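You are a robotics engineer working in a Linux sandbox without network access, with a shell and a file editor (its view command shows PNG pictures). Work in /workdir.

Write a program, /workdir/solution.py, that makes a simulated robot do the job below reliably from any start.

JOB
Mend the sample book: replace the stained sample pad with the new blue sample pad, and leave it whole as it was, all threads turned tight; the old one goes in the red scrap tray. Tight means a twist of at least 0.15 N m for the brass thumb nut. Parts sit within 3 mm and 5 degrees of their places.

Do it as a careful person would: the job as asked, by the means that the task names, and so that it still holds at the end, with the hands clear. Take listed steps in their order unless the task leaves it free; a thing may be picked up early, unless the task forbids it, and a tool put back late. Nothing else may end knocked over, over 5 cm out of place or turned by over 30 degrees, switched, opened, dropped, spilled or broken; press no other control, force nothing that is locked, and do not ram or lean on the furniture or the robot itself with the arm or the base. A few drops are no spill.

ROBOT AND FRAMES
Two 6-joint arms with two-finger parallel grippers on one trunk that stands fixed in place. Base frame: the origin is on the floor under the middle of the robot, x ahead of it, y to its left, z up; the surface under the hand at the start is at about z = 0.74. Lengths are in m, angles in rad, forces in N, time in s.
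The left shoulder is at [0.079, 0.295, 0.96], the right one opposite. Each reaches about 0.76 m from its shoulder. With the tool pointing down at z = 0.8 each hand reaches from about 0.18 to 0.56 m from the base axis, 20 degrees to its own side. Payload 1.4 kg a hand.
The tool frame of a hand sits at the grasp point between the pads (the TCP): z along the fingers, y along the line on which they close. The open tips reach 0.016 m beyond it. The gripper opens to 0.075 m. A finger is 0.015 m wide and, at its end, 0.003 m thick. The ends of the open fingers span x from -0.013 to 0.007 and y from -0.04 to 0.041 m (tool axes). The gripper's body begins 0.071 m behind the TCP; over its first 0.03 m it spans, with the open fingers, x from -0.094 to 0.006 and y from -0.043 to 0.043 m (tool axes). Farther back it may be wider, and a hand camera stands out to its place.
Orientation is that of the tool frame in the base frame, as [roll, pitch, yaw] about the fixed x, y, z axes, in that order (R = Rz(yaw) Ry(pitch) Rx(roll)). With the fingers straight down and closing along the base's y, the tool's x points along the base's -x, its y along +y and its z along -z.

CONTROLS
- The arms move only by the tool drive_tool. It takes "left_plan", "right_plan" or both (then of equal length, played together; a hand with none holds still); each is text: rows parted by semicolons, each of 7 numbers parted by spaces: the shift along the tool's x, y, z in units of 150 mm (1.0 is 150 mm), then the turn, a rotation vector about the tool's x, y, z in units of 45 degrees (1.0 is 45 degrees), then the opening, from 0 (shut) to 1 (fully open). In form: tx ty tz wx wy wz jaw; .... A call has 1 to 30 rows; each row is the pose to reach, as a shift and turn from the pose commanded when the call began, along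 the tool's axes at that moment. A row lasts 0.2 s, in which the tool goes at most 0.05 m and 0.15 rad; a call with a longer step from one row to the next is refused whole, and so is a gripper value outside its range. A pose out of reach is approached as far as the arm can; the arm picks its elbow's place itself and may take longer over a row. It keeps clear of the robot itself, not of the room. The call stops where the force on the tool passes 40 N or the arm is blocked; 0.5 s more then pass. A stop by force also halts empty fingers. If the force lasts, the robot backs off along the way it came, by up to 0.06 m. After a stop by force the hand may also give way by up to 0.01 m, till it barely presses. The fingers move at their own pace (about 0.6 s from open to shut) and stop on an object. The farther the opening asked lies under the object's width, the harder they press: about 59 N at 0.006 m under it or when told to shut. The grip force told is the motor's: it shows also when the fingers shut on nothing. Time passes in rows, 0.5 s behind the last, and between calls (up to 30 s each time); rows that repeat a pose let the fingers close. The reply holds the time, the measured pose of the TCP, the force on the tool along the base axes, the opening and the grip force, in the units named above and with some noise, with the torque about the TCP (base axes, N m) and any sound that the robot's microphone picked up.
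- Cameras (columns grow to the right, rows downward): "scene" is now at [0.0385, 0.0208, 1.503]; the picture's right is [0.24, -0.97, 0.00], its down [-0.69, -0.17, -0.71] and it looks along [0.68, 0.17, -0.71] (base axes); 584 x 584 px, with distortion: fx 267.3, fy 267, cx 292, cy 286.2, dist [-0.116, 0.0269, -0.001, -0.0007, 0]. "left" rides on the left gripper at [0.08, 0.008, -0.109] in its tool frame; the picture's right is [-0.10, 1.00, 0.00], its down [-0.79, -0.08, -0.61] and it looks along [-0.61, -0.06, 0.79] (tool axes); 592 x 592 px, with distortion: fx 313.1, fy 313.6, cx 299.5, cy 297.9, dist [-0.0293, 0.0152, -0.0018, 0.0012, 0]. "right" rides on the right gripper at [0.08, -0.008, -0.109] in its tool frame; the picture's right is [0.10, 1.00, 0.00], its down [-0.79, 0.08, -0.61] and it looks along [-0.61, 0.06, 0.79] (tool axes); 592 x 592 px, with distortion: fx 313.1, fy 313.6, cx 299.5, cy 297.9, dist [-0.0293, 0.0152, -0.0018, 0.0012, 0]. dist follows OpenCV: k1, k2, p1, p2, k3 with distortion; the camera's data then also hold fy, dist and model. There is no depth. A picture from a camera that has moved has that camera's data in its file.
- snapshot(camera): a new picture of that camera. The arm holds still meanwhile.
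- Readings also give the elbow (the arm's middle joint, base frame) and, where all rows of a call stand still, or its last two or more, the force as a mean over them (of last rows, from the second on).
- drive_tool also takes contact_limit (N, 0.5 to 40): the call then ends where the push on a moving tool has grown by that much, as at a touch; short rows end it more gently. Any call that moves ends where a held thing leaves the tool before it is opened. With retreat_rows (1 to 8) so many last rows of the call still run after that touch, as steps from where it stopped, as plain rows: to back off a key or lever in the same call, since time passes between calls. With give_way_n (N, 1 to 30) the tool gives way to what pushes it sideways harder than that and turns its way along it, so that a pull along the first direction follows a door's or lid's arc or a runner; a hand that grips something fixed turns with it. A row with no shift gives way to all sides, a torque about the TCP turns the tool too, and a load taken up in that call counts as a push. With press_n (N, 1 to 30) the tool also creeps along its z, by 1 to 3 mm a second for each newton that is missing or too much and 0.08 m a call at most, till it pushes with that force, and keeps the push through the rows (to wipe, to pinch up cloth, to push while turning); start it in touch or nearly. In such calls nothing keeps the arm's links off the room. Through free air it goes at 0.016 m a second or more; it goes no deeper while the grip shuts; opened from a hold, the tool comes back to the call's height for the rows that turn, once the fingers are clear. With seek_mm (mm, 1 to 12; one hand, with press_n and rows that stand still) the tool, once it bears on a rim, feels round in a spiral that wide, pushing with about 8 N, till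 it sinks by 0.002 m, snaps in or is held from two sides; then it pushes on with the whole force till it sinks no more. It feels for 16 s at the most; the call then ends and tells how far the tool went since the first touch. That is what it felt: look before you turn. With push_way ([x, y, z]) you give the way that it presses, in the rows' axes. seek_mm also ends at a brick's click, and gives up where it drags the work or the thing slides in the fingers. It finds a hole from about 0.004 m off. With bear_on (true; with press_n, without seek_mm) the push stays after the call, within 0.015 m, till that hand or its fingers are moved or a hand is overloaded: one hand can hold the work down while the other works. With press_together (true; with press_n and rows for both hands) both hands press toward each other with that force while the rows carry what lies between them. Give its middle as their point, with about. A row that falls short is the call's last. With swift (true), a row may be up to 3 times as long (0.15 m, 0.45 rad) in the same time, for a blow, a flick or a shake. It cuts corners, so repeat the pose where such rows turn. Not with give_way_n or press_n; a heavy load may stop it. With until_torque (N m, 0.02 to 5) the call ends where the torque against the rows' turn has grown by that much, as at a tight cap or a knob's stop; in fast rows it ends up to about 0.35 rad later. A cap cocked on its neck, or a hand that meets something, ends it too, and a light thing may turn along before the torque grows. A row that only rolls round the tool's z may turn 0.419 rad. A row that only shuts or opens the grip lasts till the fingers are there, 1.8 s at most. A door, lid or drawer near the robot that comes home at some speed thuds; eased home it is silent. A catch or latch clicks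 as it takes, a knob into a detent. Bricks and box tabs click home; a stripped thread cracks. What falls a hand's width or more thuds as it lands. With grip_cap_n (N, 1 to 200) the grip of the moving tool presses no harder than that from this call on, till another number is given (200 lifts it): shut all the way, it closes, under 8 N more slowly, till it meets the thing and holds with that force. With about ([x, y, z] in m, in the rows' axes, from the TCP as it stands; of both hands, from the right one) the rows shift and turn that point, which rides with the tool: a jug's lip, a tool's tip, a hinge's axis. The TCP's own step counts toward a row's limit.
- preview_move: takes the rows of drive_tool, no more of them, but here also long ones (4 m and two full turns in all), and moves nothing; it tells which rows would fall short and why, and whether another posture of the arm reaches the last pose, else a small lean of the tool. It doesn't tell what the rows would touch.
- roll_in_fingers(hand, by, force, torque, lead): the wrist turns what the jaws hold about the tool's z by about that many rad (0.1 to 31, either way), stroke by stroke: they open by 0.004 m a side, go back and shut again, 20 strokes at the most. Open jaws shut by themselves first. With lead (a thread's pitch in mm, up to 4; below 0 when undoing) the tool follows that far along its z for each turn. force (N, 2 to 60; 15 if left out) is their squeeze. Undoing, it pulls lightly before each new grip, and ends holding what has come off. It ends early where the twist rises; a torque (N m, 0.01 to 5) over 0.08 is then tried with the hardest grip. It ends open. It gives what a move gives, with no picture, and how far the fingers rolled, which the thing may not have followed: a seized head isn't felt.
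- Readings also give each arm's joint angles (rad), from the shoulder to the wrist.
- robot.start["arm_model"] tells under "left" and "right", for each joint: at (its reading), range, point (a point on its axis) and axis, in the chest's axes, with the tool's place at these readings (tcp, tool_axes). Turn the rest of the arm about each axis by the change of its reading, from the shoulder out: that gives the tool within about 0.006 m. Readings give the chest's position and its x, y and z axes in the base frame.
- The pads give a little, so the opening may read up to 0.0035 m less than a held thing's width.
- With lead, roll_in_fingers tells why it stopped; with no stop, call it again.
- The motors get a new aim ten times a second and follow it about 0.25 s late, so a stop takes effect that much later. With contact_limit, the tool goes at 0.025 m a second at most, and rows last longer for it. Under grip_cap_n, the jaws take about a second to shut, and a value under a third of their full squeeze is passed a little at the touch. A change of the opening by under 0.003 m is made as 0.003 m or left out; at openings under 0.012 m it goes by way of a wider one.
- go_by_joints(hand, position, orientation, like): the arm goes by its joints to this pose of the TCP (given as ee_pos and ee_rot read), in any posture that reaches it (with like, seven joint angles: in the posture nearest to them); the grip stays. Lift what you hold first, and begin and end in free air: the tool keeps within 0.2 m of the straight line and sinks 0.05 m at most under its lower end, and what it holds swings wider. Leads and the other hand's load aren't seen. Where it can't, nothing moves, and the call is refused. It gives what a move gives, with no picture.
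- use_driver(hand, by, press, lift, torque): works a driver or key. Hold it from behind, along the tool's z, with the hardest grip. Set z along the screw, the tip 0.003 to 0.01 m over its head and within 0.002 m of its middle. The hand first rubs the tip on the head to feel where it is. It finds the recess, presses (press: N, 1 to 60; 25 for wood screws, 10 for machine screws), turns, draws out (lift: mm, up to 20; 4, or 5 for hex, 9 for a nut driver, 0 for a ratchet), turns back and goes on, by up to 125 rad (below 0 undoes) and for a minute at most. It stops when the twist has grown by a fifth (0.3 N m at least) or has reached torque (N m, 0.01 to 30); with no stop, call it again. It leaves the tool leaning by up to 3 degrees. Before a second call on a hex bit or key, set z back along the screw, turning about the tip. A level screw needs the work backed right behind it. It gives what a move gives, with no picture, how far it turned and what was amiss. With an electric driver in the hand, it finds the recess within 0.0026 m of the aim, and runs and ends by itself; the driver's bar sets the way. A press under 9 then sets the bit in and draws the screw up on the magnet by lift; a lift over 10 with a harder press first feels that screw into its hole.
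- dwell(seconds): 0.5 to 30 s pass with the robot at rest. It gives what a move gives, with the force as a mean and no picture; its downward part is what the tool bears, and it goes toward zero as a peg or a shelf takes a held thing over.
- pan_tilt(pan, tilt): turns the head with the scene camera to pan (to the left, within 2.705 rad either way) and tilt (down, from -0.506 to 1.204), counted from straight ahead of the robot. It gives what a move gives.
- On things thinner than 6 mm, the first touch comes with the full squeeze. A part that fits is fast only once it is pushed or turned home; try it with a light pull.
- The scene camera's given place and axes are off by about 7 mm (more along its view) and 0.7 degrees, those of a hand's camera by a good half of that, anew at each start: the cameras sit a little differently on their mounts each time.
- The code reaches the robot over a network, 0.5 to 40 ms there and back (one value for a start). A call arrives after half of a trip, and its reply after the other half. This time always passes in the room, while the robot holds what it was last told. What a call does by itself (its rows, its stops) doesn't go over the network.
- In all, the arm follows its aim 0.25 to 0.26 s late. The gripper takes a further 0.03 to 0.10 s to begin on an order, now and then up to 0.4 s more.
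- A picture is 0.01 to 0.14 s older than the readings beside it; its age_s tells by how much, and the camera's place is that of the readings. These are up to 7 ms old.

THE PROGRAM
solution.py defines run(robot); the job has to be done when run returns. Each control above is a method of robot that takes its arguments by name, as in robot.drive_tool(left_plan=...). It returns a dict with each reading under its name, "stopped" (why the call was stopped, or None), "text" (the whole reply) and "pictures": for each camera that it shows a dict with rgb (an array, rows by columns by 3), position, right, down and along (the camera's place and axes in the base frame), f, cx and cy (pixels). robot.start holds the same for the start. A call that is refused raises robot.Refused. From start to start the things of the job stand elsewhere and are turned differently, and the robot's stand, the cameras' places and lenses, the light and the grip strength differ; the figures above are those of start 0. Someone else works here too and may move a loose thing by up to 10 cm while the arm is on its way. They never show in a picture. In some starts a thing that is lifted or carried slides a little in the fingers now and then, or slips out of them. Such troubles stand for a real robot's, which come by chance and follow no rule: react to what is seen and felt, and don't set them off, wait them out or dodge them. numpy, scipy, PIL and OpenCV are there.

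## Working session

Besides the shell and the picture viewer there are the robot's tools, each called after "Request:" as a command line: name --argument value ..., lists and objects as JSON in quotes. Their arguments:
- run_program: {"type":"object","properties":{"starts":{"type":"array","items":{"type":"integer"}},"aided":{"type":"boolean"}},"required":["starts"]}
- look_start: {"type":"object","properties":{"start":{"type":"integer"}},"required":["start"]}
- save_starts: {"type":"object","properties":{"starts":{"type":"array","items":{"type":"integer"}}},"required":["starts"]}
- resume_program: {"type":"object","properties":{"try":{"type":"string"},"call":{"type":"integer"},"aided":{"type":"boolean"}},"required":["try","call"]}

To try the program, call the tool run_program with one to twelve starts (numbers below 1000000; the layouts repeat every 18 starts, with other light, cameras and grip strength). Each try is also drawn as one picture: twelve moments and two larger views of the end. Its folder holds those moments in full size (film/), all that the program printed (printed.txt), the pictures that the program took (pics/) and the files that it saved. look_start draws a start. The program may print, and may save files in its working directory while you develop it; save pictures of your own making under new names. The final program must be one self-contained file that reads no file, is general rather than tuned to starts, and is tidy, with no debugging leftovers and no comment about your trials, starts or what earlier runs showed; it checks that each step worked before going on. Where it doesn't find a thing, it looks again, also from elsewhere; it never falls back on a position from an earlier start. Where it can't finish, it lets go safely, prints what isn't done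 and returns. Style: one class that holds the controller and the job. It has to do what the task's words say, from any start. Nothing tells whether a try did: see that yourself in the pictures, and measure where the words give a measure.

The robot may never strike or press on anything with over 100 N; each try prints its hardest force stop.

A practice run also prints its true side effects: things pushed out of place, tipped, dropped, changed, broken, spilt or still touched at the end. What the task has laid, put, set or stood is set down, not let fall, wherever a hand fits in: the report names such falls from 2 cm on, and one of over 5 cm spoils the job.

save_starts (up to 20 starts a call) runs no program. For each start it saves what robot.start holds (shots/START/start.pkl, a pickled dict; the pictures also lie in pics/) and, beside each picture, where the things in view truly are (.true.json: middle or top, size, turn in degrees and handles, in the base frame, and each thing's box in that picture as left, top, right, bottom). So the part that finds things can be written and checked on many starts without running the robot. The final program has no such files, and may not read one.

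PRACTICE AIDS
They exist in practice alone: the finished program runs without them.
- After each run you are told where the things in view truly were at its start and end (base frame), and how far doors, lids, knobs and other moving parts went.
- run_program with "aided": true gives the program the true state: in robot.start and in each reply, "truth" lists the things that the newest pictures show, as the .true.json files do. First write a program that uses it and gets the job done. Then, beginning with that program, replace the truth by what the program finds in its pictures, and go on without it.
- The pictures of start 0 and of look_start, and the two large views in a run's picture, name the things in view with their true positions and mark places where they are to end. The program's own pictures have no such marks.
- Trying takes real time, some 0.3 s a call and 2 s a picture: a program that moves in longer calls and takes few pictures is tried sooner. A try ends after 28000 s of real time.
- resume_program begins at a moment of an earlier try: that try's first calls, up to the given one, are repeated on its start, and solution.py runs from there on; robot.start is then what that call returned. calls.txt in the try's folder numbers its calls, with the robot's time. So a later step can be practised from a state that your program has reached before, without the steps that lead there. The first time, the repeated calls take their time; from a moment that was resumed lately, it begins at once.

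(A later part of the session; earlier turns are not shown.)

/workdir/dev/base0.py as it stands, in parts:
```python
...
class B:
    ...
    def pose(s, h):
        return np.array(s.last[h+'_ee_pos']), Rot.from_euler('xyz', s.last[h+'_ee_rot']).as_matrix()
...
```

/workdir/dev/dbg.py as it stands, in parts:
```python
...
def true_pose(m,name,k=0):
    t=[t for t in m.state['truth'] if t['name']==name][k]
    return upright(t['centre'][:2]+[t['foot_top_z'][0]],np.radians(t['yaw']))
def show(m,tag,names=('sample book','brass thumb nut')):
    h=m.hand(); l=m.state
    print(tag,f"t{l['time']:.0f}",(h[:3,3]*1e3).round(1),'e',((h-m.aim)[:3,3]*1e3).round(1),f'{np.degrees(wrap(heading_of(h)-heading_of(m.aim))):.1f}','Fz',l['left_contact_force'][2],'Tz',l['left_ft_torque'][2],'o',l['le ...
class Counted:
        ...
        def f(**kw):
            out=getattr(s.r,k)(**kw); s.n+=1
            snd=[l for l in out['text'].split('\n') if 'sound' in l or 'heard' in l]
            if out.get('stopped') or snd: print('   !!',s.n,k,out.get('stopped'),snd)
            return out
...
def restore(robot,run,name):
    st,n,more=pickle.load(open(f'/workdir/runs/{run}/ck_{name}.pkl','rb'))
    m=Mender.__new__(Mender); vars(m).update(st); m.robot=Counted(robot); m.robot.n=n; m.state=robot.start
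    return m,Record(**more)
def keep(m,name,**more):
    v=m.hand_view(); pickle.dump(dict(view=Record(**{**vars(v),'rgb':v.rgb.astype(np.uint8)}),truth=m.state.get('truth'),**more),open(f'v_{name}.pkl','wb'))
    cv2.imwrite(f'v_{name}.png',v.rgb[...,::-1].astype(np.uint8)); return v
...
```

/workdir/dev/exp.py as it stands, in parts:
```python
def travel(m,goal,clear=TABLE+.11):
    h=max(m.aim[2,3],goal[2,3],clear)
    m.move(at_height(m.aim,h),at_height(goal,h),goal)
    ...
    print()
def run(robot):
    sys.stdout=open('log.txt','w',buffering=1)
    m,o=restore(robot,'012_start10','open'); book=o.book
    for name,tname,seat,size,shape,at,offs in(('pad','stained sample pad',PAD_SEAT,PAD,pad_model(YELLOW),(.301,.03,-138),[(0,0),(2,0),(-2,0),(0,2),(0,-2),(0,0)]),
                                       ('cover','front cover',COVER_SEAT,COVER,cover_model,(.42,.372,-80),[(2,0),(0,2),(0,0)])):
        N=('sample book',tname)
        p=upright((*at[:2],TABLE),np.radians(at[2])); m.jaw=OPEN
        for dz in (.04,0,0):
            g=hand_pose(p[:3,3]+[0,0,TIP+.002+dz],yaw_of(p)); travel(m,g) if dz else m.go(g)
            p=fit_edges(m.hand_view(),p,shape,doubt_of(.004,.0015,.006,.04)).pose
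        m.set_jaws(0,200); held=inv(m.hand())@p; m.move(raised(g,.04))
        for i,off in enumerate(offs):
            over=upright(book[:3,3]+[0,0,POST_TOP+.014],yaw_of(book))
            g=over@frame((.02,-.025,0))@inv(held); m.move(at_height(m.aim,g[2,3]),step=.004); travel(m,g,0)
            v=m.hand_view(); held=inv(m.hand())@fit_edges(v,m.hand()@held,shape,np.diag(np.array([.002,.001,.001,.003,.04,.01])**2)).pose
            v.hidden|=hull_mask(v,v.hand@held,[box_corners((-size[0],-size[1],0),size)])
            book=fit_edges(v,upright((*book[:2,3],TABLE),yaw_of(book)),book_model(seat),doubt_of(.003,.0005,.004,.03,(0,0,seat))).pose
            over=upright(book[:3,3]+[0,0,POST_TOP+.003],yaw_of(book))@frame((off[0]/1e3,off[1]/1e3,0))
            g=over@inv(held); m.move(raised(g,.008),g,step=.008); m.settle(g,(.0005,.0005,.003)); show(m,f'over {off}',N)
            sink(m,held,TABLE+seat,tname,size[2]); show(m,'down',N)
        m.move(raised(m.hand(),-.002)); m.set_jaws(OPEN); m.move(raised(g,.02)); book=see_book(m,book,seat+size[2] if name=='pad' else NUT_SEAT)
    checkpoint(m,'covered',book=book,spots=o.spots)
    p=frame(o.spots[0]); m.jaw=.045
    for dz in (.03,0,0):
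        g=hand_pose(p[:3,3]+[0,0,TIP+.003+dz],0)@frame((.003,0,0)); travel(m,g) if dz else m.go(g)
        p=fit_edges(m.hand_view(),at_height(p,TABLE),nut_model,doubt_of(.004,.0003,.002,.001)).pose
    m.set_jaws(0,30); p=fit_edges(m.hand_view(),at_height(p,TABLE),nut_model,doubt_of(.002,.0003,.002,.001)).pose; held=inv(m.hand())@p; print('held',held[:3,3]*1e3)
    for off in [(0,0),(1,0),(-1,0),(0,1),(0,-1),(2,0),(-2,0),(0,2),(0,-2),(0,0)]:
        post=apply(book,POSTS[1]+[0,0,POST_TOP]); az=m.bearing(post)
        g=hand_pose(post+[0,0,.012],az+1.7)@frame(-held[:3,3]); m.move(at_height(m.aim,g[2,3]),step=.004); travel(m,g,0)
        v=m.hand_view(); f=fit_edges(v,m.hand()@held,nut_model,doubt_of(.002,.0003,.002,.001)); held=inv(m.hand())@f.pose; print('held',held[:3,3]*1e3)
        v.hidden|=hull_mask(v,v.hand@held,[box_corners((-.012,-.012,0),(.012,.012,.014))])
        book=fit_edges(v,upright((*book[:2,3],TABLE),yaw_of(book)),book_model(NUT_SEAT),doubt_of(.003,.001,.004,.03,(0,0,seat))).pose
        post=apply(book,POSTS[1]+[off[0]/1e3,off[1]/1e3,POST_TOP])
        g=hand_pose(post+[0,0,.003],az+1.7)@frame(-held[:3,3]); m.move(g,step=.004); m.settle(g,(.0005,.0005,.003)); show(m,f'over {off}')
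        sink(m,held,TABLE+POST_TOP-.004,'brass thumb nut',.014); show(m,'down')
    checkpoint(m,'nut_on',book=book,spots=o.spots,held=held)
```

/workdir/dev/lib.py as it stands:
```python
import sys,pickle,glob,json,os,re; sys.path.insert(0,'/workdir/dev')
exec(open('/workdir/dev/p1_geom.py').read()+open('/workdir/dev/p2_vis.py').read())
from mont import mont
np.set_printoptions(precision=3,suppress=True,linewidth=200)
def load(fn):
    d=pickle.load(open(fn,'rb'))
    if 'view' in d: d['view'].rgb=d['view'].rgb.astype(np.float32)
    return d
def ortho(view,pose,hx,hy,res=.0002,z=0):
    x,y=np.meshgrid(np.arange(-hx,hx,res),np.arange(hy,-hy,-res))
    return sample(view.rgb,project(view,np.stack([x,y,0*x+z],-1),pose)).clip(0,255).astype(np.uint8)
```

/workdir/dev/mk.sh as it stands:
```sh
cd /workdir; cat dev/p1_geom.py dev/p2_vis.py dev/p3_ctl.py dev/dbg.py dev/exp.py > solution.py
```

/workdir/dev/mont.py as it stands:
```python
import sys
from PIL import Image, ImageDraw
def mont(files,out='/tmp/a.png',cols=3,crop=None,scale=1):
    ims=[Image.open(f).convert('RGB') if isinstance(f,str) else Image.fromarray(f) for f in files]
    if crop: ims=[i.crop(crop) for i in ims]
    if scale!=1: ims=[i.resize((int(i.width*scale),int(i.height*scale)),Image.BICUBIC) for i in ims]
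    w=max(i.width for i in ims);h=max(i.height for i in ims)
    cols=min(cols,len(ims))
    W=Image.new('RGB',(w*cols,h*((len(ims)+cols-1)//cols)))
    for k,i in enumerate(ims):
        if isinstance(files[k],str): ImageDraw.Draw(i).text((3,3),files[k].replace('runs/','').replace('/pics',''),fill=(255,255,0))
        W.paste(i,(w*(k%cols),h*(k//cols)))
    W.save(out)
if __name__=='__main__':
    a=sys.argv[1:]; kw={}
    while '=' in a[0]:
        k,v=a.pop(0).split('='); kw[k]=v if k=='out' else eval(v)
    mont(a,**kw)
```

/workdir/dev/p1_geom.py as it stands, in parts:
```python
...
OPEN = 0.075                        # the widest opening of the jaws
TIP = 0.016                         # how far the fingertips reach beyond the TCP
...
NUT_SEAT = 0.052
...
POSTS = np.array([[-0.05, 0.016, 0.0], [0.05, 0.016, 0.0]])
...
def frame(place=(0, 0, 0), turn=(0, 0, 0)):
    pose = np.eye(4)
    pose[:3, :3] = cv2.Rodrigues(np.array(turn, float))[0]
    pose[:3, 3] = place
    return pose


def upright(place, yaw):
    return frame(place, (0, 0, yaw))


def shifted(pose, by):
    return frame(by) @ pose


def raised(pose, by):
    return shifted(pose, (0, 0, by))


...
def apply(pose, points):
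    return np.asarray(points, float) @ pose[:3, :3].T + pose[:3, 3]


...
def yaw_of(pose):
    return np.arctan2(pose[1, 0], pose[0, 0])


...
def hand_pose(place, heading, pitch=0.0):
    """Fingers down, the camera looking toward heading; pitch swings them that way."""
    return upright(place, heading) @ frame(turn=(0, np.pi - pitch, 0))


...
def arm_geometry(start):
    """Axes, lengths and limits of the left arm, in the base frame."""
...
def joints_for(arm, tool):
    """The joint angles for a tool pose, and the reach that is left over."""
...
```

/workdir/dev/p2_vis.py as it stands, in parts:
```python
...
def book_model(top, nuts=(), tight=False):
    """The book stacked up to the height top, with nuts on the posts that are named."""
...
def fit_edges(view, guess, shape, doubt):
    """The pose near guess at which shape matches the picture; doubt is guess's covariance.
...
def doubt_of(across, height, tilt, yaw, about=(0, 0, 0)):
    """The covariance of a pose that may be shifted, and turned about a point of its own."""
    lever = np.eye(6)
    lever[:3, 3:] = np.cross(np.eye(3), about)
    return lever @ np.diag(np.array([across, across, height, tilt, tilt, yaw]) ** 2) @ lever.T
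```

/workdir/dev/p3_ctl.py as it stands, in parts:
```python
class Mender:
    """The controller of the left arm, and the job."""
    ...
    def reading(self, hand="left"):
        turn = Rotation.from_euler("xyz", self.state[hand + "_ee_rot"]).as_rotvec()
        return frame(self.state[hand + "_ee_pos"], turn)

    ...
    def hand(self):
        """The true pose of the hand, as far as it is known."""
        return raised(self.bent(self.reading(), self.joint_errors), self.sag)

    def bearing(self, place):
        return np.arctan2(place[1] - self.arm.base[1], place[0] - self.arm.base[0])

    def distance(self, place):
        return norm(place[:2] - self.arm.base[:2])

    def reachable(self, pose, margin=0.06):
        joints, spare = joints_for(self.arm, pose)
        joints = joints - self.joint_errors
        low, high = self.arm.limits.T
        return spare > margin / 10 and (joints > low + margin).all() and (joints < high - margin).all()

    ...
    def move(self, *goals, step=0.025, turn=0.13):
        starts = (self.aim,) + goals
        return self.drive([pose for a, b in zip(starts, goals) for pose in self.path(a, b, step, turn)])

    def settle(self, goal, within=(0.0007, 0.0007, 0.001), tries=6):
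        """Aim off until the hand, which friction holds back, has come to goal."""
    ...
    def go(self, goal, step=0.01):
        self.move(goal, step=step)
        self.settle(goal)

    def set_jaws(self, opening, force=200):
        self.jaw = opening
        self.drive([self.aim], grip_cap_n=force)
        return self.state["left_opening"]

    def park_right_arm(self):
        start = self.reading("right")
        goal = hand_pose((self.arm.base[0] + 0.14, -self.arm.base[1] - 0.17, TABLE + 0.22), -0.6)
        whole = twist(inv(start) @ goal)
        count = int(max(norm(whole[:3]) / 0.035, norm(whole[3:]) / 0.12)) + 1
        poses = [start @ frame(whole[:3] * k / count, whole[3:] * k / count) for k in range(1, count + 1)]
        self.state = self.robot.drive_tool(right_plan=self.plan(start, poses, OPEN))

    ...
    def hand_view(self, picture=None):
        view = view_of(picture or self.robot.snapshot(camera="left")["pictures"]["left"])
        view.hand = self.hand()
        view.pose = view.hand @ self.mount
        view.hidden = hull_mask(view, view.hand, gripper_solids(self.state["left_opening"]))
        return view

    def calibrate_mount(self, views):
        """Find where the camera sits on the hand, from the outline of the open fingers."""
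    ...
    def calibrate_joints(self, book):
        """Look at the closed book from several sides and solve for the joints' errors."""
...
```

```bash
cd /workdir && cp dev/exp.py dev/exp_ins.py && python - <<'EOF'
s=open('dev/exp.py').read()
s=s[:s.index('def run(')]+'''
def run(robot):
    sys.stdout=open('log.txt','w',buffering=1)
    m,o=restore(robot,'016_start10','nut_on'); book=o.book; rise=.005; post=1
    nut=apply(book,POSTS[post]+[0,0,NUT_SEAT+rise]); az=m.bearing(nut); tight=0
    def T(): return min([t for t in m.state['truth'] if 'nut' in t['name']],key=lambda t:norm(t['centre']-m.hand()[:3,3]))
    for i in range(16):
        if i:
          for k in range(2):
            v=m.hand_view(); book=fit_edges(v,upright(book[:3,3],yaw_of(book)),book_model(NUT_SEAT,(1,)),doubt_of(.004,.0015,.006,.04,(0,0,NUT_SEAT))).pose
            seat=apply(book,POSTS[post]+[0,0,NUT_SEAT]); f=fit_edges(v,frame(seat+[0,0,rise]),nut_model,doubt_of(.0001,.003,.002,.001)); seen=f.pose[2,3]-seat[2]
            nut=seat+[0,0,rise]
            g=hand_pose(nut+[0,0,TIP+.004],az+1.7)@frame((.003,0,0))
            if norm((g-m.hand())[:3,3])<.002: break
            m.go(g)
          print(f'seen {seen*1e3:.1f} expected {rise*1e3:.1f} share {f.share:.2f}')
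        hard=rise<.001; m.set_jaws(0,60 if hard else 30)
        push=-(.02 if hard else .005)*np.array([.5*np.cos(az),.5*np.sin(az),1])
        P=[hand_pose(nut+[0,0,TIP+.004]+push,az+a)@frame((.003,0,0)) for a in np.linspace(1.7,-1.7,29)]
        m.move(P[0],step=.005)
        if not hard: m.move(*P[1:])
        else:
            for p in P[1:]:
                m.move(p,p,p); lag=(joints_for(m.arm,m.reading())[0]-joints_for(m.arm,m.sent)[0])[5]; b=[t for t in m.state['truth'] if t['name']=='sample book'][0]
                print(f"[{T()['yaw']:.0f} {b['yaw']:.0f} l{lag*1e3:.0f} {m.state['left_ft_torque'][2]}]",end=' ')
                tight+=lag>.035
                if tight>10: break
            print()
        rise=max(0,rise-.0008*3.4/6.283); show(m,f'stroke {i}')
        if tight>10: break
        m.move(m.hand(),step=.005); m.set_jaws(.045)
        m.move(hand_pose(nut+[0,0,TIP+.004],az+1.7)@frame((.003,0,0)))
    m.move(m.hand(),step=.005); m.set_jaws(.045); m.move(raised(m.aim,.05)); m.hand_view()
'''
open('dev/exp.py','w').write(s)
EOF
sh dev/mk.sh; tail -1 runs/016_start10/calls.txt
```

```text
748 1554.1 s drive_tool
```

Request:
resume_program --try "016_start10" --call 748 --aided true

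```text
start 10: the program ran to its end; ended at 2029 s after 364 calls; force stops 0; side effects: none; picture: runs/017_start10/film.png
truly, at the start (base frame, m): sample book middle [0.421, 0.186, 0.77], turned -100.0 degrees; red sample pad middle [0.421, 0.186, 0.754], turned -100.0 degrees; green sample pad middle [0.421, 0.186, 0.766], turned -100.0 degrees; blue sample pad middle [0.588, 0.508, 0.758], turned -109.0 degrees; front cover middle [0.421, 0.186, 0.788], turned -100.0 degrees; brass thumb nut middle [0.446, 0.232, 0.799], turned -100.0 degrees; brass thumb nut middle [0.428, 0.134, 0.799], turned -100.0 degrees; stained sample pad middle [0.421, 0.186, 0.778], turned -100.0 degrees; scrap tray top [0.481, -0.068, 0.744], turned -100.0 degrees; red scrap tray middle [0.481, -0.068, 0.755], turned -100.0 degrees; spare pad board middle [0.569, 0.51, 0.746], turned -92.0 degrees
truly, at the end (base frame, m): sample book middle [0.394, 0.105, 0.77], turned -168.0 degrees; red sample pad middle [0.394, 0.105, 0.754], turned -168.0 degrees; green sample pad middle [0.394, 0.106, 0.766], turned -168.0 degrees; front cover middle [0.395, 0.106, 0.788], turned -168.0 degrees; brass thumb nut middle [0.3, 0.321, 0.747], turned 158.0 degrees; brass thumb nut middle [0.349, 0.079, 0.799], turned 124.0 degrees; stained sample pad middle [0.395, 0.106, 0.778], turned -168.0 degrees; scrap tray top [0.481, -0.068, 0.744], turned -100.0 degrees; red scrap tray middle [0.481, -0.068, 0.755], turned -100.0 degrees; sample book leaflet middle [0.779, 0.123, 0.873], turned -104.0 degrees; spare pad board middle [0.569, 0.51, 0.746], turned -92.0 degrees
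```

```bash
cd /workdir && cat runs/017*/log.txt | grep -v "fit0\|^held" | sed 's/| brass .300, 321, 747. 158 0//; s/ moved.*//'
```

```text
stroke 0 t1562 [347.1 138.4 813.8] e [-0.7 -3.1  2.1] 0.3 Fz 2.0 Tz 0.1 o 0.0235 29.5   sampl [350, 187, 770] -112 0  | brass [346, 135, 803] 66 0
seen 3.3 expected 4.6 share 0.43
stroke 1 t1580 [346.8 140.2 814.6] e [-0.2 -2.6  3.4] 0.2 Fz 2.4 Tz 0.04 o 0.0238 31.1   sampl [350, 188, 770] -113 0  | brass [345, 135, 803] -130 0
seen 2.7 expected 4.1 share 0.48
stroke 2 t1597 [345.1 139.5 814.1] e [-0.9 -3.2  3.5] 0.2 Fz 1.0 Tz 0.12 o 0.0235 26.2   sampl [349, 188, 770] -113 0  | brass [345, 136, 802] 37 0
seen 2.2 expected 3.7 share 0.48
stroke 3 t1617 [344.8 139.8 816. ] e [-0.4 -4.3  5.8] 0.1 Fz 5.3 Tz 0.12 o 0.024 30.7   sampl [349, 188, 770] -113 0  | brass [344, 136, 802] -157 0
seen 2.1 expected 3.3 share 0.42
stroke 4 t1636 [344.9 139.7 814.1] e [ 0.2 -4.   4.1] 0.4 Fz 4.5 Tz 0.08 o 0.0235 25.9   sampl [349, 188, 770] -113 0  | brass [344, 136, 801] 9 0
seen 1.3 expected 2.8 share 0.43
stroke 5 t1656 [345.4 140.4 814.2] e [ 0.6 -3.9  4.7] 0.3 Fz 4.0 Tz 0.04 o 0.024 30.5   sampl [350, 188, 770] -113 0  | brass [345, 136, 801] 176 0
seen 1.1 expected 2.4 share 0.41
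stroke 6 t1677 [344.6 138.8 813.8] e [ 0.1 -5.   4.9] 0.3 Fz 3.9 Tz 0.06 o 0.0235 25.7   sampl [350, 189, 770] -113 0  | brass [345, 136, 801] -20 0
seen 0.8 expected 2.0 share 0.43
stroke 7 t1697 [346.1 141.  814.7] e [ 1.4 -3.6  5.8] 0.3 Fz 4.8 Tz 0.08 o 0.0238 31.6   sampl [350, 189, 770] -113 0  | brass [345, 136, 800] 148 0
seen 0.2 expected 1.5 share 0.39
stroke 8 t1717 [347.2 139.9 813.6] e [ 2.5 -5.   5.3] 0.3 Fz 4.0 Tz 0.09 o 0.0235 30.2   sampl [351, 188, 770] -112 0  | brass [346, 136, 800] -49 0
seen -0.1 expected 1.1 share 0.31
stroke 9 t1740 [346.  139.7 812.3] e [ 0.7 -4.5  4.2] 0.1 Fz 5.2 Tz 0.1 o 0.0238 31.5   sampl [350, 189, 770] -113 0  | brass [346, 136, 799] 118 0
seen 0.1 expected 0.7 share 0.37
[111 -112 l5 0.08] [104 -112 l14 0.08] [97 -112 l13 0.07] [89 -113 l8 0.06] [82 -113 l12 0.07] [75 -113 l9 0.05] [68 -113 l9 0.03] [60 -113 l8 0.08] [53 -113 l8 0.05] [46 -113 l12 0.08] [39 -113 l13 0.02] [31 -113 l7 0.04] [25 -113 l12 0.04] [17 -113 l8 0.04] [10 -113 l7 0.05] [4 -113 l12 0.06] [-4 -113 l6 0.04] [-10 -113 l13 0.07] [-18 -113 l9 0.05] [-25 -113 l7 0.07] [-32 -113 l8 0.06] [-39 -113 l11 0.06] [-46 -113 l14 0.05] [-53 -113 l9 0.02] [-60 -113 l7 0.07] [-67 -113 l19 0.08] [-75 -113 l13 0.09] [-81 -113 l18 0.08] 
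stroke 10 t1785 [346.3 140.8 810.8] e [ 7.1 -7.7 18.2] 0.5 Fz 12.4 Tz 0.08 o 0.0232 52.6   sampl [351, 189, 770] -113 0  | brass [346, 136, 799] -81 0
seen -0.7 expected 0.2 share 0.38
[-87 -113 l19 0.1] [-94 -113 l21 0.14] [-100 -114 l24 0.15] [-107 -114 l28 0.17] [-113 -114 l34 0.22] [-120 -114 l33 0.26] [-123 -114 l32 0.23] [-124 -114 l22 0.17] [-127 -115 l38 0.29] [-134 -118 l40 0.31] [-141 -124 l40 0.33] [-147 -131 l42 0.28] [-154 -137 l38 0.26] [-161 -144 l36 0.3] [-168 -151 l37 0.29] [-175 -157 l38 0.26] [179 -163 l39 0.27] [172 -170 l33 0.21] [165 -177 l38 0.22] [158 177 l34 0.25] [150 176 l22 0.07] [142 175 l11 0.14] [136 175 l15 0.11] [129 175 l19 0.04] [121 175 l14 0.12] [114 174 l15 0.13] [107 174 l13 0.16] [100 174 l17 0.13] 
stroke 11 t1828 [346.5 135.7 808.9] e [  6.8 -12.8  17.3] 0.4 Fz 11.1 Tz 0.13 o 0.0235 52.5   sampl [397, 141, 770] 174 0  | brass [346, 131, 799] 100 0
seen -1.2 expected 0.0 share 0.06
[98 170 l16 0.21]    !! 956 drive_tool stopped in row 2 (left hand): the held thing left the tool; the commanded pose is now the measured one []
[104 176 l0 0.04] [104 176 l6 0.05] [104 176 l3 0.05] [104 176 l6 0.05] [104 176 l6 0.07] [104 176 l9 0.06] [104 176 l7 0.03] [104 176 l8 0.05] [104 176 l9 0.01] [104 176 l9 0.03] [104 176 l10 0.03] [103 176 l12 0.05] [103 176 l14 0.06] [103 175 l16 0.08] [103 175 l10 0.09] [103 175 l13 0.08] [104 175 l25 0.09] [104 175 l13 0.1] [104 175 l18 0.13] [104 175 l15 0.12] [104 175 l10 0.11] [104 175 l11 0.08] [104 175 l2 0.07] [104 175 l5 0.08] [104 175 l3 0.04] [104 175 l2 -0.01] [104 175 l-1 0.05] 
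stroke 12 t1878 [358.3 143.  807.8] e [ 18.5 -10.6  17. ] -0.2 Fz 10.1 Tz 0.05 o 0.0 40.8   sampl [387, 132, 770] 175 0  | brass [335, 120, 799] 104 0
seen 0.5 expected 0.0 share 0.04
[113 -177 l-2 0.09] [113 -177 l-2 0.06] [113 -177 l-4 0.03] [113 -177 l3 0.05] [113 -177 l3 0.02] [113 -177 l6 0.05] [113 -177 l5 0.04] [113 -177 l10 0.01] [113 -177 l9 0.03] [113 -177 l11 0.04] [113 -177 l12 0.01] [113 -177 l11 0.05] [113 -177 l16 0.06] [113 -177 l14 0.03] [113 -177 l18 0.03] [113 -177 l13 0.04] [112 -177 l12 0.06] [112 -177 l19 0.06] [112 -178 l17 0.06] [112 -178 l13 0.07] [112 -178 l19 0.03] [112 -178 l18 0.02] [112 -178 l16 0.09] [112 -178 l13 0.05] [112 -178 l16 0.02] [112 -178 l12 0.06] [111 -178 l9 0.07] [111 -178 l7 0.1] 
stroke 13 t1925 [343.4 152.  807.9] e [ 2.7 -8.6 16. ] -0.3 Fz 10.4 Tz 0.1 o 0.0 39.0   sampl [388, 124, 770] -178 0  | brass [339, 107, 799] 111 0
seen 0.7 expected 0.0 share 0.02
[122 -168 l0 0.01] [122 -168 l-1 0.02] [122 -168 l1 -0.01] [122 -168 l1 0.03] [122 -168 l1 0.04] [122 -168 l0 0.0] [122 -168 l-3 0.01] [122 -168 l2 0.01] [122 -168 l-1 -0.01] [122 -168 l-1 -0.02] [122 -168 l-1 0.04] [122 -168 l0 0.0] [122 -168 l-2 -0.01] [122 -168 l-3 -0.02] [122 -168 l-2 0.02] [122 -168 l-3 0.0] [122 -168 l-1 0.03] [122 -168 l-0 0.04] [122 -168 l1 0.02] [122 -168 l-0 0.02] [122 -168 l-3 0.01] [122 -168 l2 -0.01] [122 -168 l-1 -0.01] [122 -168 l-2 0.0] [122 -168 l-1 0.04] [122 -168 l1 0.0] [122 -168 l0 -0.01] [122 -168 l-8 0.01] 
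stroke 14 t1969 [343.  161.6 790.2] e [ 0.1  1.3 -1.4] -0.4 Fz -2.1 Tz 0.01 o 0.0 38.7   sampl [388, 109, 770] -168 0  | brass [342, 83, 799] 122 0
seen -1.2 expected 0.0 share 0.02
[123 -168 l5 0.02] [123 -168 l4 0.01] [123 -168 l2 0.04] [123 -168 l-0 0.03] [123 -168 l-4 0.03] [123 -168 l-1 0.03] [123 -168 l-1 0.01] [123 -168 l0 0.03] [123 -168 l-1 -0.02] [123 -168 l3 0.03] [123 -168 l-3 0.02] [123 -168 l-4 -0.01] [123 -168 l-2 0.05] [123 -168 l-3 0.0] [123 -168 l-6 0.04] [123 -168 l-4 0.02] [123 -168 l-2 0.02] [123 -168 l-1 0.03] [123 -168 l-2 0.02] [123 -168 l2 0.03] [123 -168 l-0 0.0] [123 -168 l-4 0.03] [123 -168 l-6 0.01] [123 -168 l-2 -0.02] [123 -168 l-1 0.02] [123 -168 l-2 0.03] [123 -168 l-5 0.02] [123 -168 l-0 0.0] 
stroke 15 t2018 [342.  163.1 792.1] e [-0.5  1.1  0.1] -0.1 Fz -0.4 Tz 0.0 o 0.0 41.3   sampl [394, 105, 770] -168 0  | brass [349, 79, 799] 123 0
```

```bash
cd /workdir && python - <<'EOF'
s=open('dev/exp.py').read()
s=s[:s.index('def run(')]+'''
def run(robot):
    sys.stdout=open('log.txt','w',buffering=1)
    m=Mender(Counted(robot)); book=true_pose(m,'sample book')
    m.calibrate_mount([m.hand_view(robot.start['pictures']['left'])])
    m.park_right_arm()
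    m.move(hand_pose((.2,.55,.95),.9)); r=m.robot.snapshot(camera='scene'); pickle.dump(r,open('scene.pkl','wb'))
    t=[t for t in r['truth'] if t['name']=='blue sample pad'][0]; N=('blue sample pad','spare pad board')
    book=m.calibrate_joints(book)
    pad=upright(t['centre'],np.radians(t['yaw']))
    for k in range(2):
        az=m.bearing(pad[:3,3]); out=np.array([np.cos(az),np.sin(az),0])
        g=hand_pose(pad[:3,3]+[0,0,.08],az,.35)
        while not m.reachable(g,.1): g=shifted(g,-.01*out)
        m.jaw=OPEN; travel(m,g); keep(m,f'blue{k}')
        p=min([apply(pad,(x,y,.006)) for x in(-.05,0,.05) for y in(-.008,.008)],key=m.distance); az=m.bearing(p); out=np.array([np.cos(az),np.sin(az),0])
        for pitch in np.arange(0,1.2,.05):
            g=hand_pose(p,az,pitch)@frame(turn=(0,0,1.57))@frame((0,0,-TIP))
            if m.reachable(g,.1): break
        print('pitch',pitch,m.distance(p)); m.jaw=0
        travel(m,raised(g,.025)); m.settle(raised(g,.025)); keep(m,f'over{k}')
        for i in range(12):
            m.move(raised(m.aim,-.004),step=.002)
            if (m.hand()-m.aim)[2,3]>.008: break
        show(m,'touch',N)
        for i in range(5):
            m.move(shifted(m.aim,-.012*out),step=.003); show(m,'drag',N)
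        m.move(raised(m.hand(),.06))
        t=[t for t in m.state['truth'] if t['name']=='blue sample pad'][0]; pad=upright(t['centre'],np.radians(t['yaw']))
    m.set_jaws(OPEN); keep(m,'blue2'); show(m,'end',N)
'''
open('dev/exp.py','w').write(s)
EOF
sh dev/mk.sh
cat > dev/t11.py <<'EOF'
from lib import *
for s in range(18):
    st=pickle.load(open(f'shots/{s}/start.pkl','rb')); arm=arm_geometry(st); T={}
    for fn in glob.glob(f'shots/{s}/pics/*.true.json'):
        for t in json.load(open(fn))['things']: T[t['name']]=t
    t=T['red scrap tray']; tray=upright((*t['centre'][:2],.744),np.radians(t['yaw'])); out=[]
    for pitch,off,roll in((0,0,0),(.3,0,0),(.5,0,0),(.5,.03,0),(.5,0,.2),(.5,.03,.2),(.5,0,.35),(.6,.04,.1),(0,0,.45)):
        best=-1
        for a in np.radians(np.arange(-180,180,10)):
            ex=.117-.008-max(.074*abs(np.cos(a))+.028*abs(np.sin(a)),0); ey=.082-.008-max(.074*abs(np.sin(a))+.028*abs(np.cos(a)),.045*abs(np.cos(a))+(.015+off)*abs(np.sin(a)))
            if ey<0: continue
            for sx in(1,-1):
              for sy in(1,-1):
                for sr in(1,-1):
                    g=tray@upright((sx*ex,sy*ey,0),a)@frame(turn=(sr*roll,0,0))@hand_pose((-off,0,.006),0,pitch)@frame((0,0,-.012))
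                    q,sp=joints_for(arm,g)
                    if (q>arm.limits[:,0]+.1).all() and (q<arm.limits[:,1]-.1).all(): best=max(best,sp)
        out.append(best)
    print(s,np.round(t['centre'][:2],3),t['yaw'],'d',norm(tray[:2,3]-arm.base[:2]).round(3),(np.array(out)*1e3).round(),'base',arm.base)
EOF
python dev/t11.py
```

```text
0 [ 0.559 -0.14 ] -87.0 d 0.665 [-77. -51. -13.   8.  20.  42.  42.  50.  29.] base [0.06 0.3  0.96]
1 [ 0.565 -0.107] -81.0 d 0.649 [-71. -33.   4.  27.  39.  60.  63.  64.  39.] base [0.06 0.3  0.96]
2 [ 0.534 -0.151] -77.0 d 0.654 [-69. -34.  -2.  26.  37.  53.  66.  62.  33.] base [0.06 0.3  0.96]
3 [ 0.583 -0.134] -115.0 d 0.68 [-96. -97. -47. -17. -29. -11.   2.  20.  12.] base [0.06 0.3  0.96]
4 [0.631 0.004] -81.0 d 0.643 [-51. -36.   7.  32.  33.  59.  55.  74.  49.] base [0.06 0.3  0.96]
5 [ 0.485 -0.065] -105.0 d 0.56 [ 31.  35.  83. 111. 101. 127. 131. 152. 138.] base [0.06 0.3  0.96]
6 [ 0.638 -0.092] -93.0 d 0.698 [-111.  -96.  -51.  -24.  -29.   -2.   -4.   17.   -2.] base [0.06 0.3  0.96]
7 [ 0.534 -0.18 ] -115.0 d 0.675 [-88. -85. -36.  -7. -18.   5.  12.  32.  21.] base [0.06 0.3  0.96]
8 [ 0.591 -0.194] -62.0 d 0.725 [-100. -103.  -69.  -41.  -38.  -25.   -3.   -1.    8.] base [0.06 0.3  0.96]
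9 [ 0.499 -0.152] -117.0 d 0.63 [-46. -42.   7.  36.  25.  46.  55.  75.  65.] base [0.06 0.3  0.96]
10 [ 0.481 -0.068] -100.0 d 0.559 [ 27.  42.  88. 114. 108. 136. 135. 156. 137.] base [0.06 0.3  0.96]
11 [ 0.484 -0.058] -84.0 d 0.555 [ 34.  59.  97. 119. 131. 153. 154. 159. 132.] base [0.06 0.3  0.96]
12 [ 0.556 -0.128] -93.0 d 0.655 [-73. -47.  -4.  20.  23.  48.  44.  62.  37.] base [0.06 0.3  0.96]
13 [ 0.609 -0.151] -65.0 d 0.711 [-126.  -88.  -56.  -29.  -20.   -8.   13.   11.  -20.] base [0.06 0.3  0.96]
14 [ 0.602 -0.127] -84.0 d 0.69 [-102.  -76.  -38.  -16.   -5.   17.   17.   25.    4.] base [0.06 0.3  0.96]
15 [ 0.506 -0.126] -64.0 d 0.617 [  9.   5.  39.  67.  71.  83. 106. 107. 115.] base [0.06 0.3  0.96]
16 [ 0.612 -0.145] -72.0 d 0.709 [-132.  -89.  -56.  -29.  -18.   -2.   12.    7.  -22.] base [0.06 0.3  0.96]
17 [ 0.499 -0.16 ] -68.0 d 0.636 [-10. -14.  19.  47.  53.  65.  87.  88.  95.] base [0.06 0.3  0.96]
```

Request:
run_program --starts '[0,4,8]' --aided true

```text
start 0: the program ran to its end; ended at 82 s after 64 calls; force stops 0; side effects: none; picture: runs/018_start0/film.png
truly, at the start (base frame, m): sample book middle [0.473, 0.164, 0.77], turned -143.0 degrees; red sample pad middle [0.473, 0.164, 0.754], turned -143.0 degrees; green sample pad middle [0.473, 0.164, 0.766], turned -143.0 degrees; blue sample pad middle [0.632, 0.442, 0.752], turned 113.0 degrees; front cover middle [0.473, 0.164, 0.788], turned -143.0 degrees; brass thumb nut middle [0.522, 0.182, 0.799], turned -143.0 degrees; brass thumb nut middle [0.443, 0.121, 0.799], turned -143.0 degrees; stained sample pad middle [0.473, 0.164, 0.778], turned -143.0 degrees; scrap tray top [0.559, -0.14, 0.744], turned -87.0 degrees; red scrap tray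 middle [0.559, -0.14, 0.755], turned -87.0 degrees; spare pad board middle [0.559, 0.378, 0.746], turned -76.0 degrees
truly, at the end (base frame, m): sample book middle [0.473, 0.164, 0.77], turned -143.0 degrees; red sample pad middle [0.473, 0.164, 0.754], turned -143.0 degrees; green sample pad middle [0.473, 0.164, 0.766], turned -143.0 degrees; blue sample pad middle [0.587, 0.441, 0.758], turned 138.0 degrees; front cover middle [0.473, 0.164, 0.788], turned -143.0 degrees; brass thumb nut middle [0.522, 0.182, 0.799], turned -143.0 degrees; brass thumb nut middle [0.443, 0.121, 0.799], turned -143.0 degrees; stained sample pad middle [0.473, 0.164, 0.778], turned -143.0 degrees; scrap tray top [0.559, -0.14, 0.744], turned -87.0 degrees; spare pad board middle [0.559, 0.378, 0.746], turned -76.0 degrees

start 4: the program ran to its end; ended at 87 s after 66 calls; force stops 0; side effects: none; picture: runs/018_start4/film.png
truly, at the start (base frame, m): sample book middle [0.552, 0.236, 0.77], turned -146.0 degrees; red sample pad middle [0.552, 0.236, 0.754], turned -146.0 degrees; green sample pad middle [0.552, 0.236, 0.766], turned -146.0 degrees; blue sample pad middle [0.672, 0.597, 0.758], turned 151.0 degrees; front cover middle [0.552, 0.236, 0.788], turned -146.0 degrees; brass thumb nut middle [0.602, 0.251, 0.799], turned -146.0 degrees; brass thumb nut middle [0.52, 0.195, 0.799], turned -146.0 degrees; stained sample pad middle [0.552, 0.236, 0.778], turned -146.0 degrees; scrap tray top [0.631, 0.004, 0.744], turned -81.0 degrees; red scrap tray middle [0.631, 0.004, 0.755], turned -81.0 degrees
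truly, at the end (base frame, m): sample book middle [0.552, 0.236, 0.77], turned -146.0 degrees; red sample pad middle [0.552, 0.236, 0.754], turned -146.0 degrees; green sample pad middle [0.552, 0.236, 0.766], turned -146.0 degrees; blue sample pad middle [0.661, 0.597, 0.758], turned 154.0 degrees; front cover middle [0.552, 0.236, 0.788], turned -146.0 degrees; brass thumb nut middle [0.602, 0.251, 0.799], turned -146.0 degrees; brass thumb nut middle [0.52, 0.195, 0.799], turned -146.0 degrees; stained sample pad middle [0.552, 0.236, 0.778], turned -146.0 degrees; scrap tray top [0.631, 0.004, 0.744], turned -81.0 degrees; spare pad board middle [0.634, 0.51, 0.746], turned -92.0 degrees; sample book leaflet middle [0.87, 0.241, 0.873], turned -90.0 degrees

start 8: the program ran to its end; ended at 85 s after 65 calls; force stops 0; side effects: none; picture: runs/018_start8/film.png
truly, at the start (base frame, m): sample book middle [0.512, 0.101, 0.77], turned -96.0 degrees; red sample pad middle [0.512, 0.101, 0.754], turned -96.0 degrees; green sample pad middle [0.512, 0.101, 0.766], turned -96.0 degrees; blue sample pad middle [0.657, 0.252, 0.758], turned -91.0 degrees; front cover middle [0.512, 0.101, 0.788], turned -96.0 degrees; brass thumb nut middle [0.533, 0.149, 0.799], turned -96.0 degrees; brass thumb nut middle [0.522, 0.05, 0.799], turned -96.0 degrees; stained sample pad middle [0.512, 0.101, 0.778], turned -96.0 degrees; scrap tray top [0.591, -0.194, 0.744], turned -62.0 degrees; red scrap tray middle [0.591, -0.194, 0.755], turned -62.0 degrees; spare pad board middle [0.642, 0.236, 0.746], turned -90.0 degrees
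truly, at the end (base frame, m): sample book middle [0.512, 0.101, 0.77], turned -96.0 degrees; red sample pad middle [0.512, 0.101, 0.754], turned -96.0 degrees; green sample pad middle [0.512, 0.101, 0.766], turned -96.0 degrees; blue sample pad middle [0.64, 0.256, 0.758], turned -81.0 degrees; front cover middle [0.512, 0.101, 0.788], turned -96.0 degrees; brass thumb nut middle [0.533, 0.149, 0.799], turned -96.0 degrees; brass thumb nut middle [0.522, 0.05, 0.799], turned -96.0 degrees; stained sample pad middle [0.512, 0.101, 0.778], turned -96.0 degrees; scrap tray top [0.591, -0.194, 0.744], turned -62.0 degrees; spare pad board middle [0.642, 0.236, 0.746], turned -90.0 degrees; sample book leaflet middle [0.859, 0.081, 0.873], turned -96.0 degrees
```

```bash
cd /workdir && for s in 0 4 8; do grep -v "fit0" runs/018_start$s/log.txt | sed 's/Tz.*   blue/blue/'; done; python dev/mont.py cols=4 scale=0.6 runs/018_start{0,4,8}/v_{blue0,over0,blue1,blue2}.png
```

```text
calib 6 [-0.   -1.04  1.64  1.13 -0.2  -5.31] [-0.0001 -0.009   0.0023  0.0026] 23.085722990451988
pitch 0.25 0.5757318530239511
touch t45 [605.4 486.  778.8] e [ 4.1 -0.3  9.9] 0.1 Fz 1.5 blue  [632, 442, 752] 113 13 | spare [559, 378, 746] -76 0
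drag t46 [602.8 485.5 779.1] e [12.9  3.  10.1] 0.0 Fz 0.8 blue  [632, 442, 752] 113 13 | spare [559, 378, 746] -76 0
drag t47 [595.3 483.1 780.4] e [16.8  4.5 11.4] -0.2 Fz -0.2 blue  [626, 441, 753] 113 15 | spare [559, 378, 746] -76 0
drag t49 [586.  480.3 781.9] e [18.8  5.5 12.9] -0.2 Fz 1.8 blue  [620, 439, 754] 113 11 | spare [559, 378, 746] -76 0
drag t50 [576.7 477.  783.8] e [20.9  6.1 14.9] -0.3 Fz -0.2 blue  [617, 439, 754] 115 11 | spare [559, 378, 746] -76 0
drag t51 [563.2 472.6 783.8] e [18.7  5.5 14.8] -0.5 Fz -0.5 blue  [610, 440, 758] 121 0 | spare [559, 378, 746] -76 0
pitch 0.1 0.5425646497938046
touch t72 [569.7 477.3 783.9] e [-0.7 -0.1 10.1] -0.0 Fz 3.2 blue  [607, 441, 758] 124 0 | spare [559, 378, 746] -76 0
drag t74 [567.9 476.8 784.3] e [ 8.9  3.4 10.4] -0.0 Fz 3.3 blue  [607, 441, 758] 124 0 | spare [559, 378, 746] -76 0
drag t75 [561.4 474.1 784. ] e [13.7  4.6 10.2] -0.1 Fz 2.3 blue  [604, 441, 758] 126 0 | spare [559, 378, 746] -76 0
drag t77 [550.6 470.6 783.9] e [14.2  5.  10. ] -0.2 Fz 1.1 blue  [598, 441, 758] 130 0 | spare [559, 378, 746] -76 0
drag t78 [540.4 466.1 783.7] e [15.4  4.5  9.9] -0.4 Fz 0.5 blue  [594, 441, 758] 134 0 | spare [559, 378, 746] -76 0
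drag t80 [527.7 462.  783.5] e [14.   4.3  9.7] -0.4 Fz 1.8 blue  [587, 441, 758] 138 0 | spare [559, 378, 746] -76 0
end t82 [528.8 460.7 839.2] e [ 1.1 -1.3 -4.3] -0.0 Fz -1.0 blue  [587, 441, 758] 138 0 | spare [559, 378, 746] -76 0
calib 6 [ 0.06 -0.99  1.73  0.68  0.58 -2.45] [ 0.0001 -0.0065  0.0024  0.0073] 19.092592686247034
pitch 0.5 0.646025177295187
touch t47 [622.1 615.4 783.7] e [3.2 1.5 9.4] 0.0 Fz 1.2 blue  [672, 597, 758] 151 1 | spare [634, 510, 746] -92 0
drag t48 [617.4 612.  784.1] e [9.  3.9 9.8] -0.1 Fz 0.0 blue  [672, 597, 758] 152 0 | spare [634, 510, 746] -92 0
drag t50 [606.9 607.7 784.4] e [ 9.   5.4 10.1] -0.2 Fz -1.2 blue  [671, 596, 758] 152 0 | spare [634, 510, 746] -92 0
drag t51 [596.1 601.5 783.9] e [8.7 5.1 9.6] -0.3 Fz -0.3 blue  [669, 596, 758] 153 0 | spare [634, 510, 746] -92 0
drag t53 [586.2 596.3 783.3] e [9.2 5.7 8.9] -0.3 Fz 0.0 blue  [667, 596, 758] 154 0 | spare [634, 510, 746] -92 0
drag t54 [565.9 586.8 770.8] e [-0.6  2.  -3.5] -0.3 Fz -5.1 blue  [667, 596, 758] 154 0 | spare [634, 510, 746] -92 0
pitch 0.5 0.6392151388966807
touch t77 [614.6 609.9 784.6] e [ 3.4  0.4 10.6] 0.0 Fz 1.0 blue  [667, 596, 758] 154 0 | spare [634, 510, 746] -92 0
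drag t78 [611.2 607.2 784.6] e [10.4  3.5 10.6] -0.2 Fz 0.1 blue  [666, 596, 758] 154 0 | spare [634, 510, 746] -92 0
drag t80 [599.4 602.6 784.2] e [ 9.2  4.7 10.2] -0.2 Fz -3.1 blue  [664, 596, 758] 154 0 | spare [634, 510, 746] -92 0
drag t82 [590.3 596.9 783.6] e [10.5  4.8  9.6] -0.5 Fz 0.1 blue  [662, 597, 758] 154 0 | spare [634, 510, 746] -92 0
drag t83 [574.6 588.6 776.7] e [5.3 2.3 2.7] -0.6 Fz -3.1 blue  [661, 597, 758] 154 0 | spare [634, 510, 746] -92 0
drag t85 [556.8 580.  769. ] e [-2.  -0.4 -5. ] -0.5 Fz -1.2 blue  [661, 597, 758] 154 0 | spare [634, 510, 746] -92 0
end t87 [555.3 579.2 824.2] e [-1.6 -0.8 -4.8] -0.0 Fz -1.5 blue  [661, 597, 758] 154 0 | spare [634, 510, 746] -92 0
   !! 4 drive_tool stopped in row 2 (left hand): the arm was blocked; the commanded pose is now the measured one []
calib 5 [-0.08 -0.56  1.23  1.83  0.03 -4.01] [-0.0009 -0.0097  0.0017 -0.0116] 18.067415412716052
pitch 0.30000000000000004 0.5899773380920896
touch t45 [649.3 301.2 780.9] e [ 8.3  4.5 11.5] -0.3 Fz 1.8 blue  [658, 252, 758] -91 0 | spare [642, 236, 746] -90 0
drag t47 [645.8 301.4 781.2] e [16.8  4.8 11.8] -0.3 Fz 0.8 blue  [657, 252, 758] -91 0 | spare [642, 236, 746] -90 0
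drag t48 [635.  301.5 780.7] e [17.9  5.  11.3] -0.5 Fz 1.8 blue  [655, 252, 758] -90 0 | spare [642, 236, 746] -90 0
drag t50 [622.9 301.1 780.3] e [17.9  4.6 10.9] -0.5 Fz 2.7 blue  [654, 253, 758] -89 0 | spare [642, 236, 746] -90 0
drag t51 [611.8 301.6 780.6] e [18.8  5.1 11.2] -0.5 Fz 1.0 blue  [651, 253, 758] -88 0 | spare [642, 236, 746] -90 0
drag t53 [598.9 301.4 779.5] e [17.9  5.  10.1] -0.6 Fz -0.9 blue  [649, 254, 758] -86 0 | spare [642, 236, 746] -90 0
pitch 0.25 0.5776406396047118
touch t75 [636.6 304.7 781.2] e [ 5.8  5.3 11.7] -0.0 Fz 0.3 blue  [649, 254, 758] -86 0 | spare [642, 236, 746] -90 0
drag t77 [635.1 303.9 781.2] e [16.3  4.6 11.7] -0.1 Fz 1.1 blue  [649, 254, 758] -86 0 | spare [642, 236, 746] -90 0
drag t78 [625.2 303.5 781.4] e [18.4  4.2 12. ] -0.2 Fz -1.4 blue  [647, 255, 758] -85 0 | spare [642, 236, 746] -90 0
drag t80 [613.1 304.2 780.9] e [18.2  5.  11.5] -0.4 Fz 0.8 blue  [645, 255, 758] -84 0 | spare [642, 236, 746] -90 0
drag t82 [601.9 304.8 780.4] e [19.1  5.7 10.9] -0.4 Fz 0.8 blue  [643, 256, 758] -82 0 | spare [642, 236, 746] -90 0
drag t83 [590.5 304.3 780.6] e [19.7  5.3 11.1] -0.4 Fz 2.0 blue  [640, 256, 758] -81 0 | spare [642, 236, 746] -90 0
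end t85 [594.3 307.4 838.6] e [ 3.8  3.  -2. ] -0.1 Fz -0.1 blue  [640, 256, 758] -81 0 | spare [642, 236, 746] -90 0
```

View /tmp/a.png

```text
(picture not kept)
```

```bash
cd /workdir; head -8 runs/018_start8/calls.txt; python - <<'EOF'
import numpy as np,pickle
np.set_printoptions(precision=3,suppress=True,linewidth=200)
for s in (8,0):
    L=np.loadtxt(f'/workdir/runs/018_start{s}/lag.txt'); print(L[:4,:16])
st=pickle.load(open('shots/8/start.pkl','rb')); print(st['left_ee_pos'],st['right_ee_pos'],st['arm_model']['left']['range'],st['arm_model']['right']['range'],st['arm_model']['right']['axis'],st['arm_model']['left']['axis'])
print([ (k) for k in st.keys()])
EOF
python dev/mont.py cols=3 scale=0.8 runs/018_start{8,0,4}/pics/00[1-9]_scene.png
```

```text
1 2.8 s drive_tool
2 6.8 s drive_tool
3 6.8 s snapshot
4 7.8 s drive_tool
5 7.8 s snapshot
6 12.9 s drive_tool
7 13.9 s drive_tool
8 14.0 s snapshot
[[  2.     -1.039   0.226   1.692   1.223   1.571  -0.139  -0.995   0.186   1.711   1.293   1.579  -0.132  -0.3   -14.9    -1.2  ]
 [  4.     -0.986   0.182   1.718   1.3     1.576  -0.15   -0.986   0.182   1.718   1.3     1.576  -0.15    0.     -0.6     1.6  ]
 [  7.      0.394   0.808   1.074   0.992   1.343  -0.69    0.388   0.795   1.102   0.964   1.359  -0.693 -13.8     5.2    -1.3  ]
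 [  9.      0.415   1.029   0.797   1.315   1.571  -0.      0.405   1.024   0.812   1.295   1.579  -0.011  -4.6     2.     -0.7  ]]
[[  2.     -1.039   0.227   1.691   1.223   1.571  -0.139  -1.038   0.226   1.698   1.221   1.573  -0.135  -0.7    -3.2    -3.8  ]
 [  4.      0.415   0.749   1.307   1.086   1.571  -1.302   0.416   0.742   1.321   1.068   1.568  -1.295  -2.4     1.4    -0.1  ]
 [  6.      0.294   0.552   1.5     0.823   1.342  -0.693   0.296   0.56    1.499   0.825   1.346  -0.697   3.6    -1.9     0.6  ]
 [  8.      0.318   0.91    1.02    1.212   1.571  -0.      0.317   0.899   1.031   1.204   1.565  -0.003 -10.2     3.5    -1.5  ]]
[0.2942, 0.1612, 1.0066] [0.3124, -0.1157, 0.9561] [[-2.58309, 3.01942], [-1.53589, 2.05949], [0.0, 0.0], [0.03491, 3.05433], [-1.53589, 1.53589], [0.03491, 3.10669], [-2.05949, 2.05949]] [[-2.58309, 3.01942], [-1.53589, 2.05949], [0.0, 0.0], [0.03491, 3.05433], [-1.53589, 1.53589], [0.03491, 3.10669], [-2.05949, 2.05949]] [[0.0, 0.0, 1.0], [-0.5273, 0.8497, 0.0], [0.0, 0.0, 0.0], [-0.5273, 0.8497, 0.0], [-0.5273, 0.8497, 0.0], [-0.8497, -0.5273, -0.0021], [0.0002, 0.0036, -1.0]] [[0.0, 0.0, -1.0], [0.45, 0.893, 0.0], [0.0, 0.0, 0.0], [0.45, 0.893, 0.0], [0.45, 0.893, 0.0], [0.893, -0.45, 0.0054], [-0.0084, -0.0045, 1.0]]
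['stopped', 'text', 'time', 'left_ee_pos', 'left_ee_rot', 'left_contact_force', 'left_ft_torque', 'left_opening', 'left_grip_force', 'left_joint angles', 'left_elbow', 'right_ee_pos', 'right_ee_rot', 'right_contact_force', 'right_ft_torque', 'right_opening', 'right_grip_force', 'right_joint angles', 'right_elbow', 'chest position', 'chest axes', 'head pan, tilt', 'pictures', 'arm_model']
```

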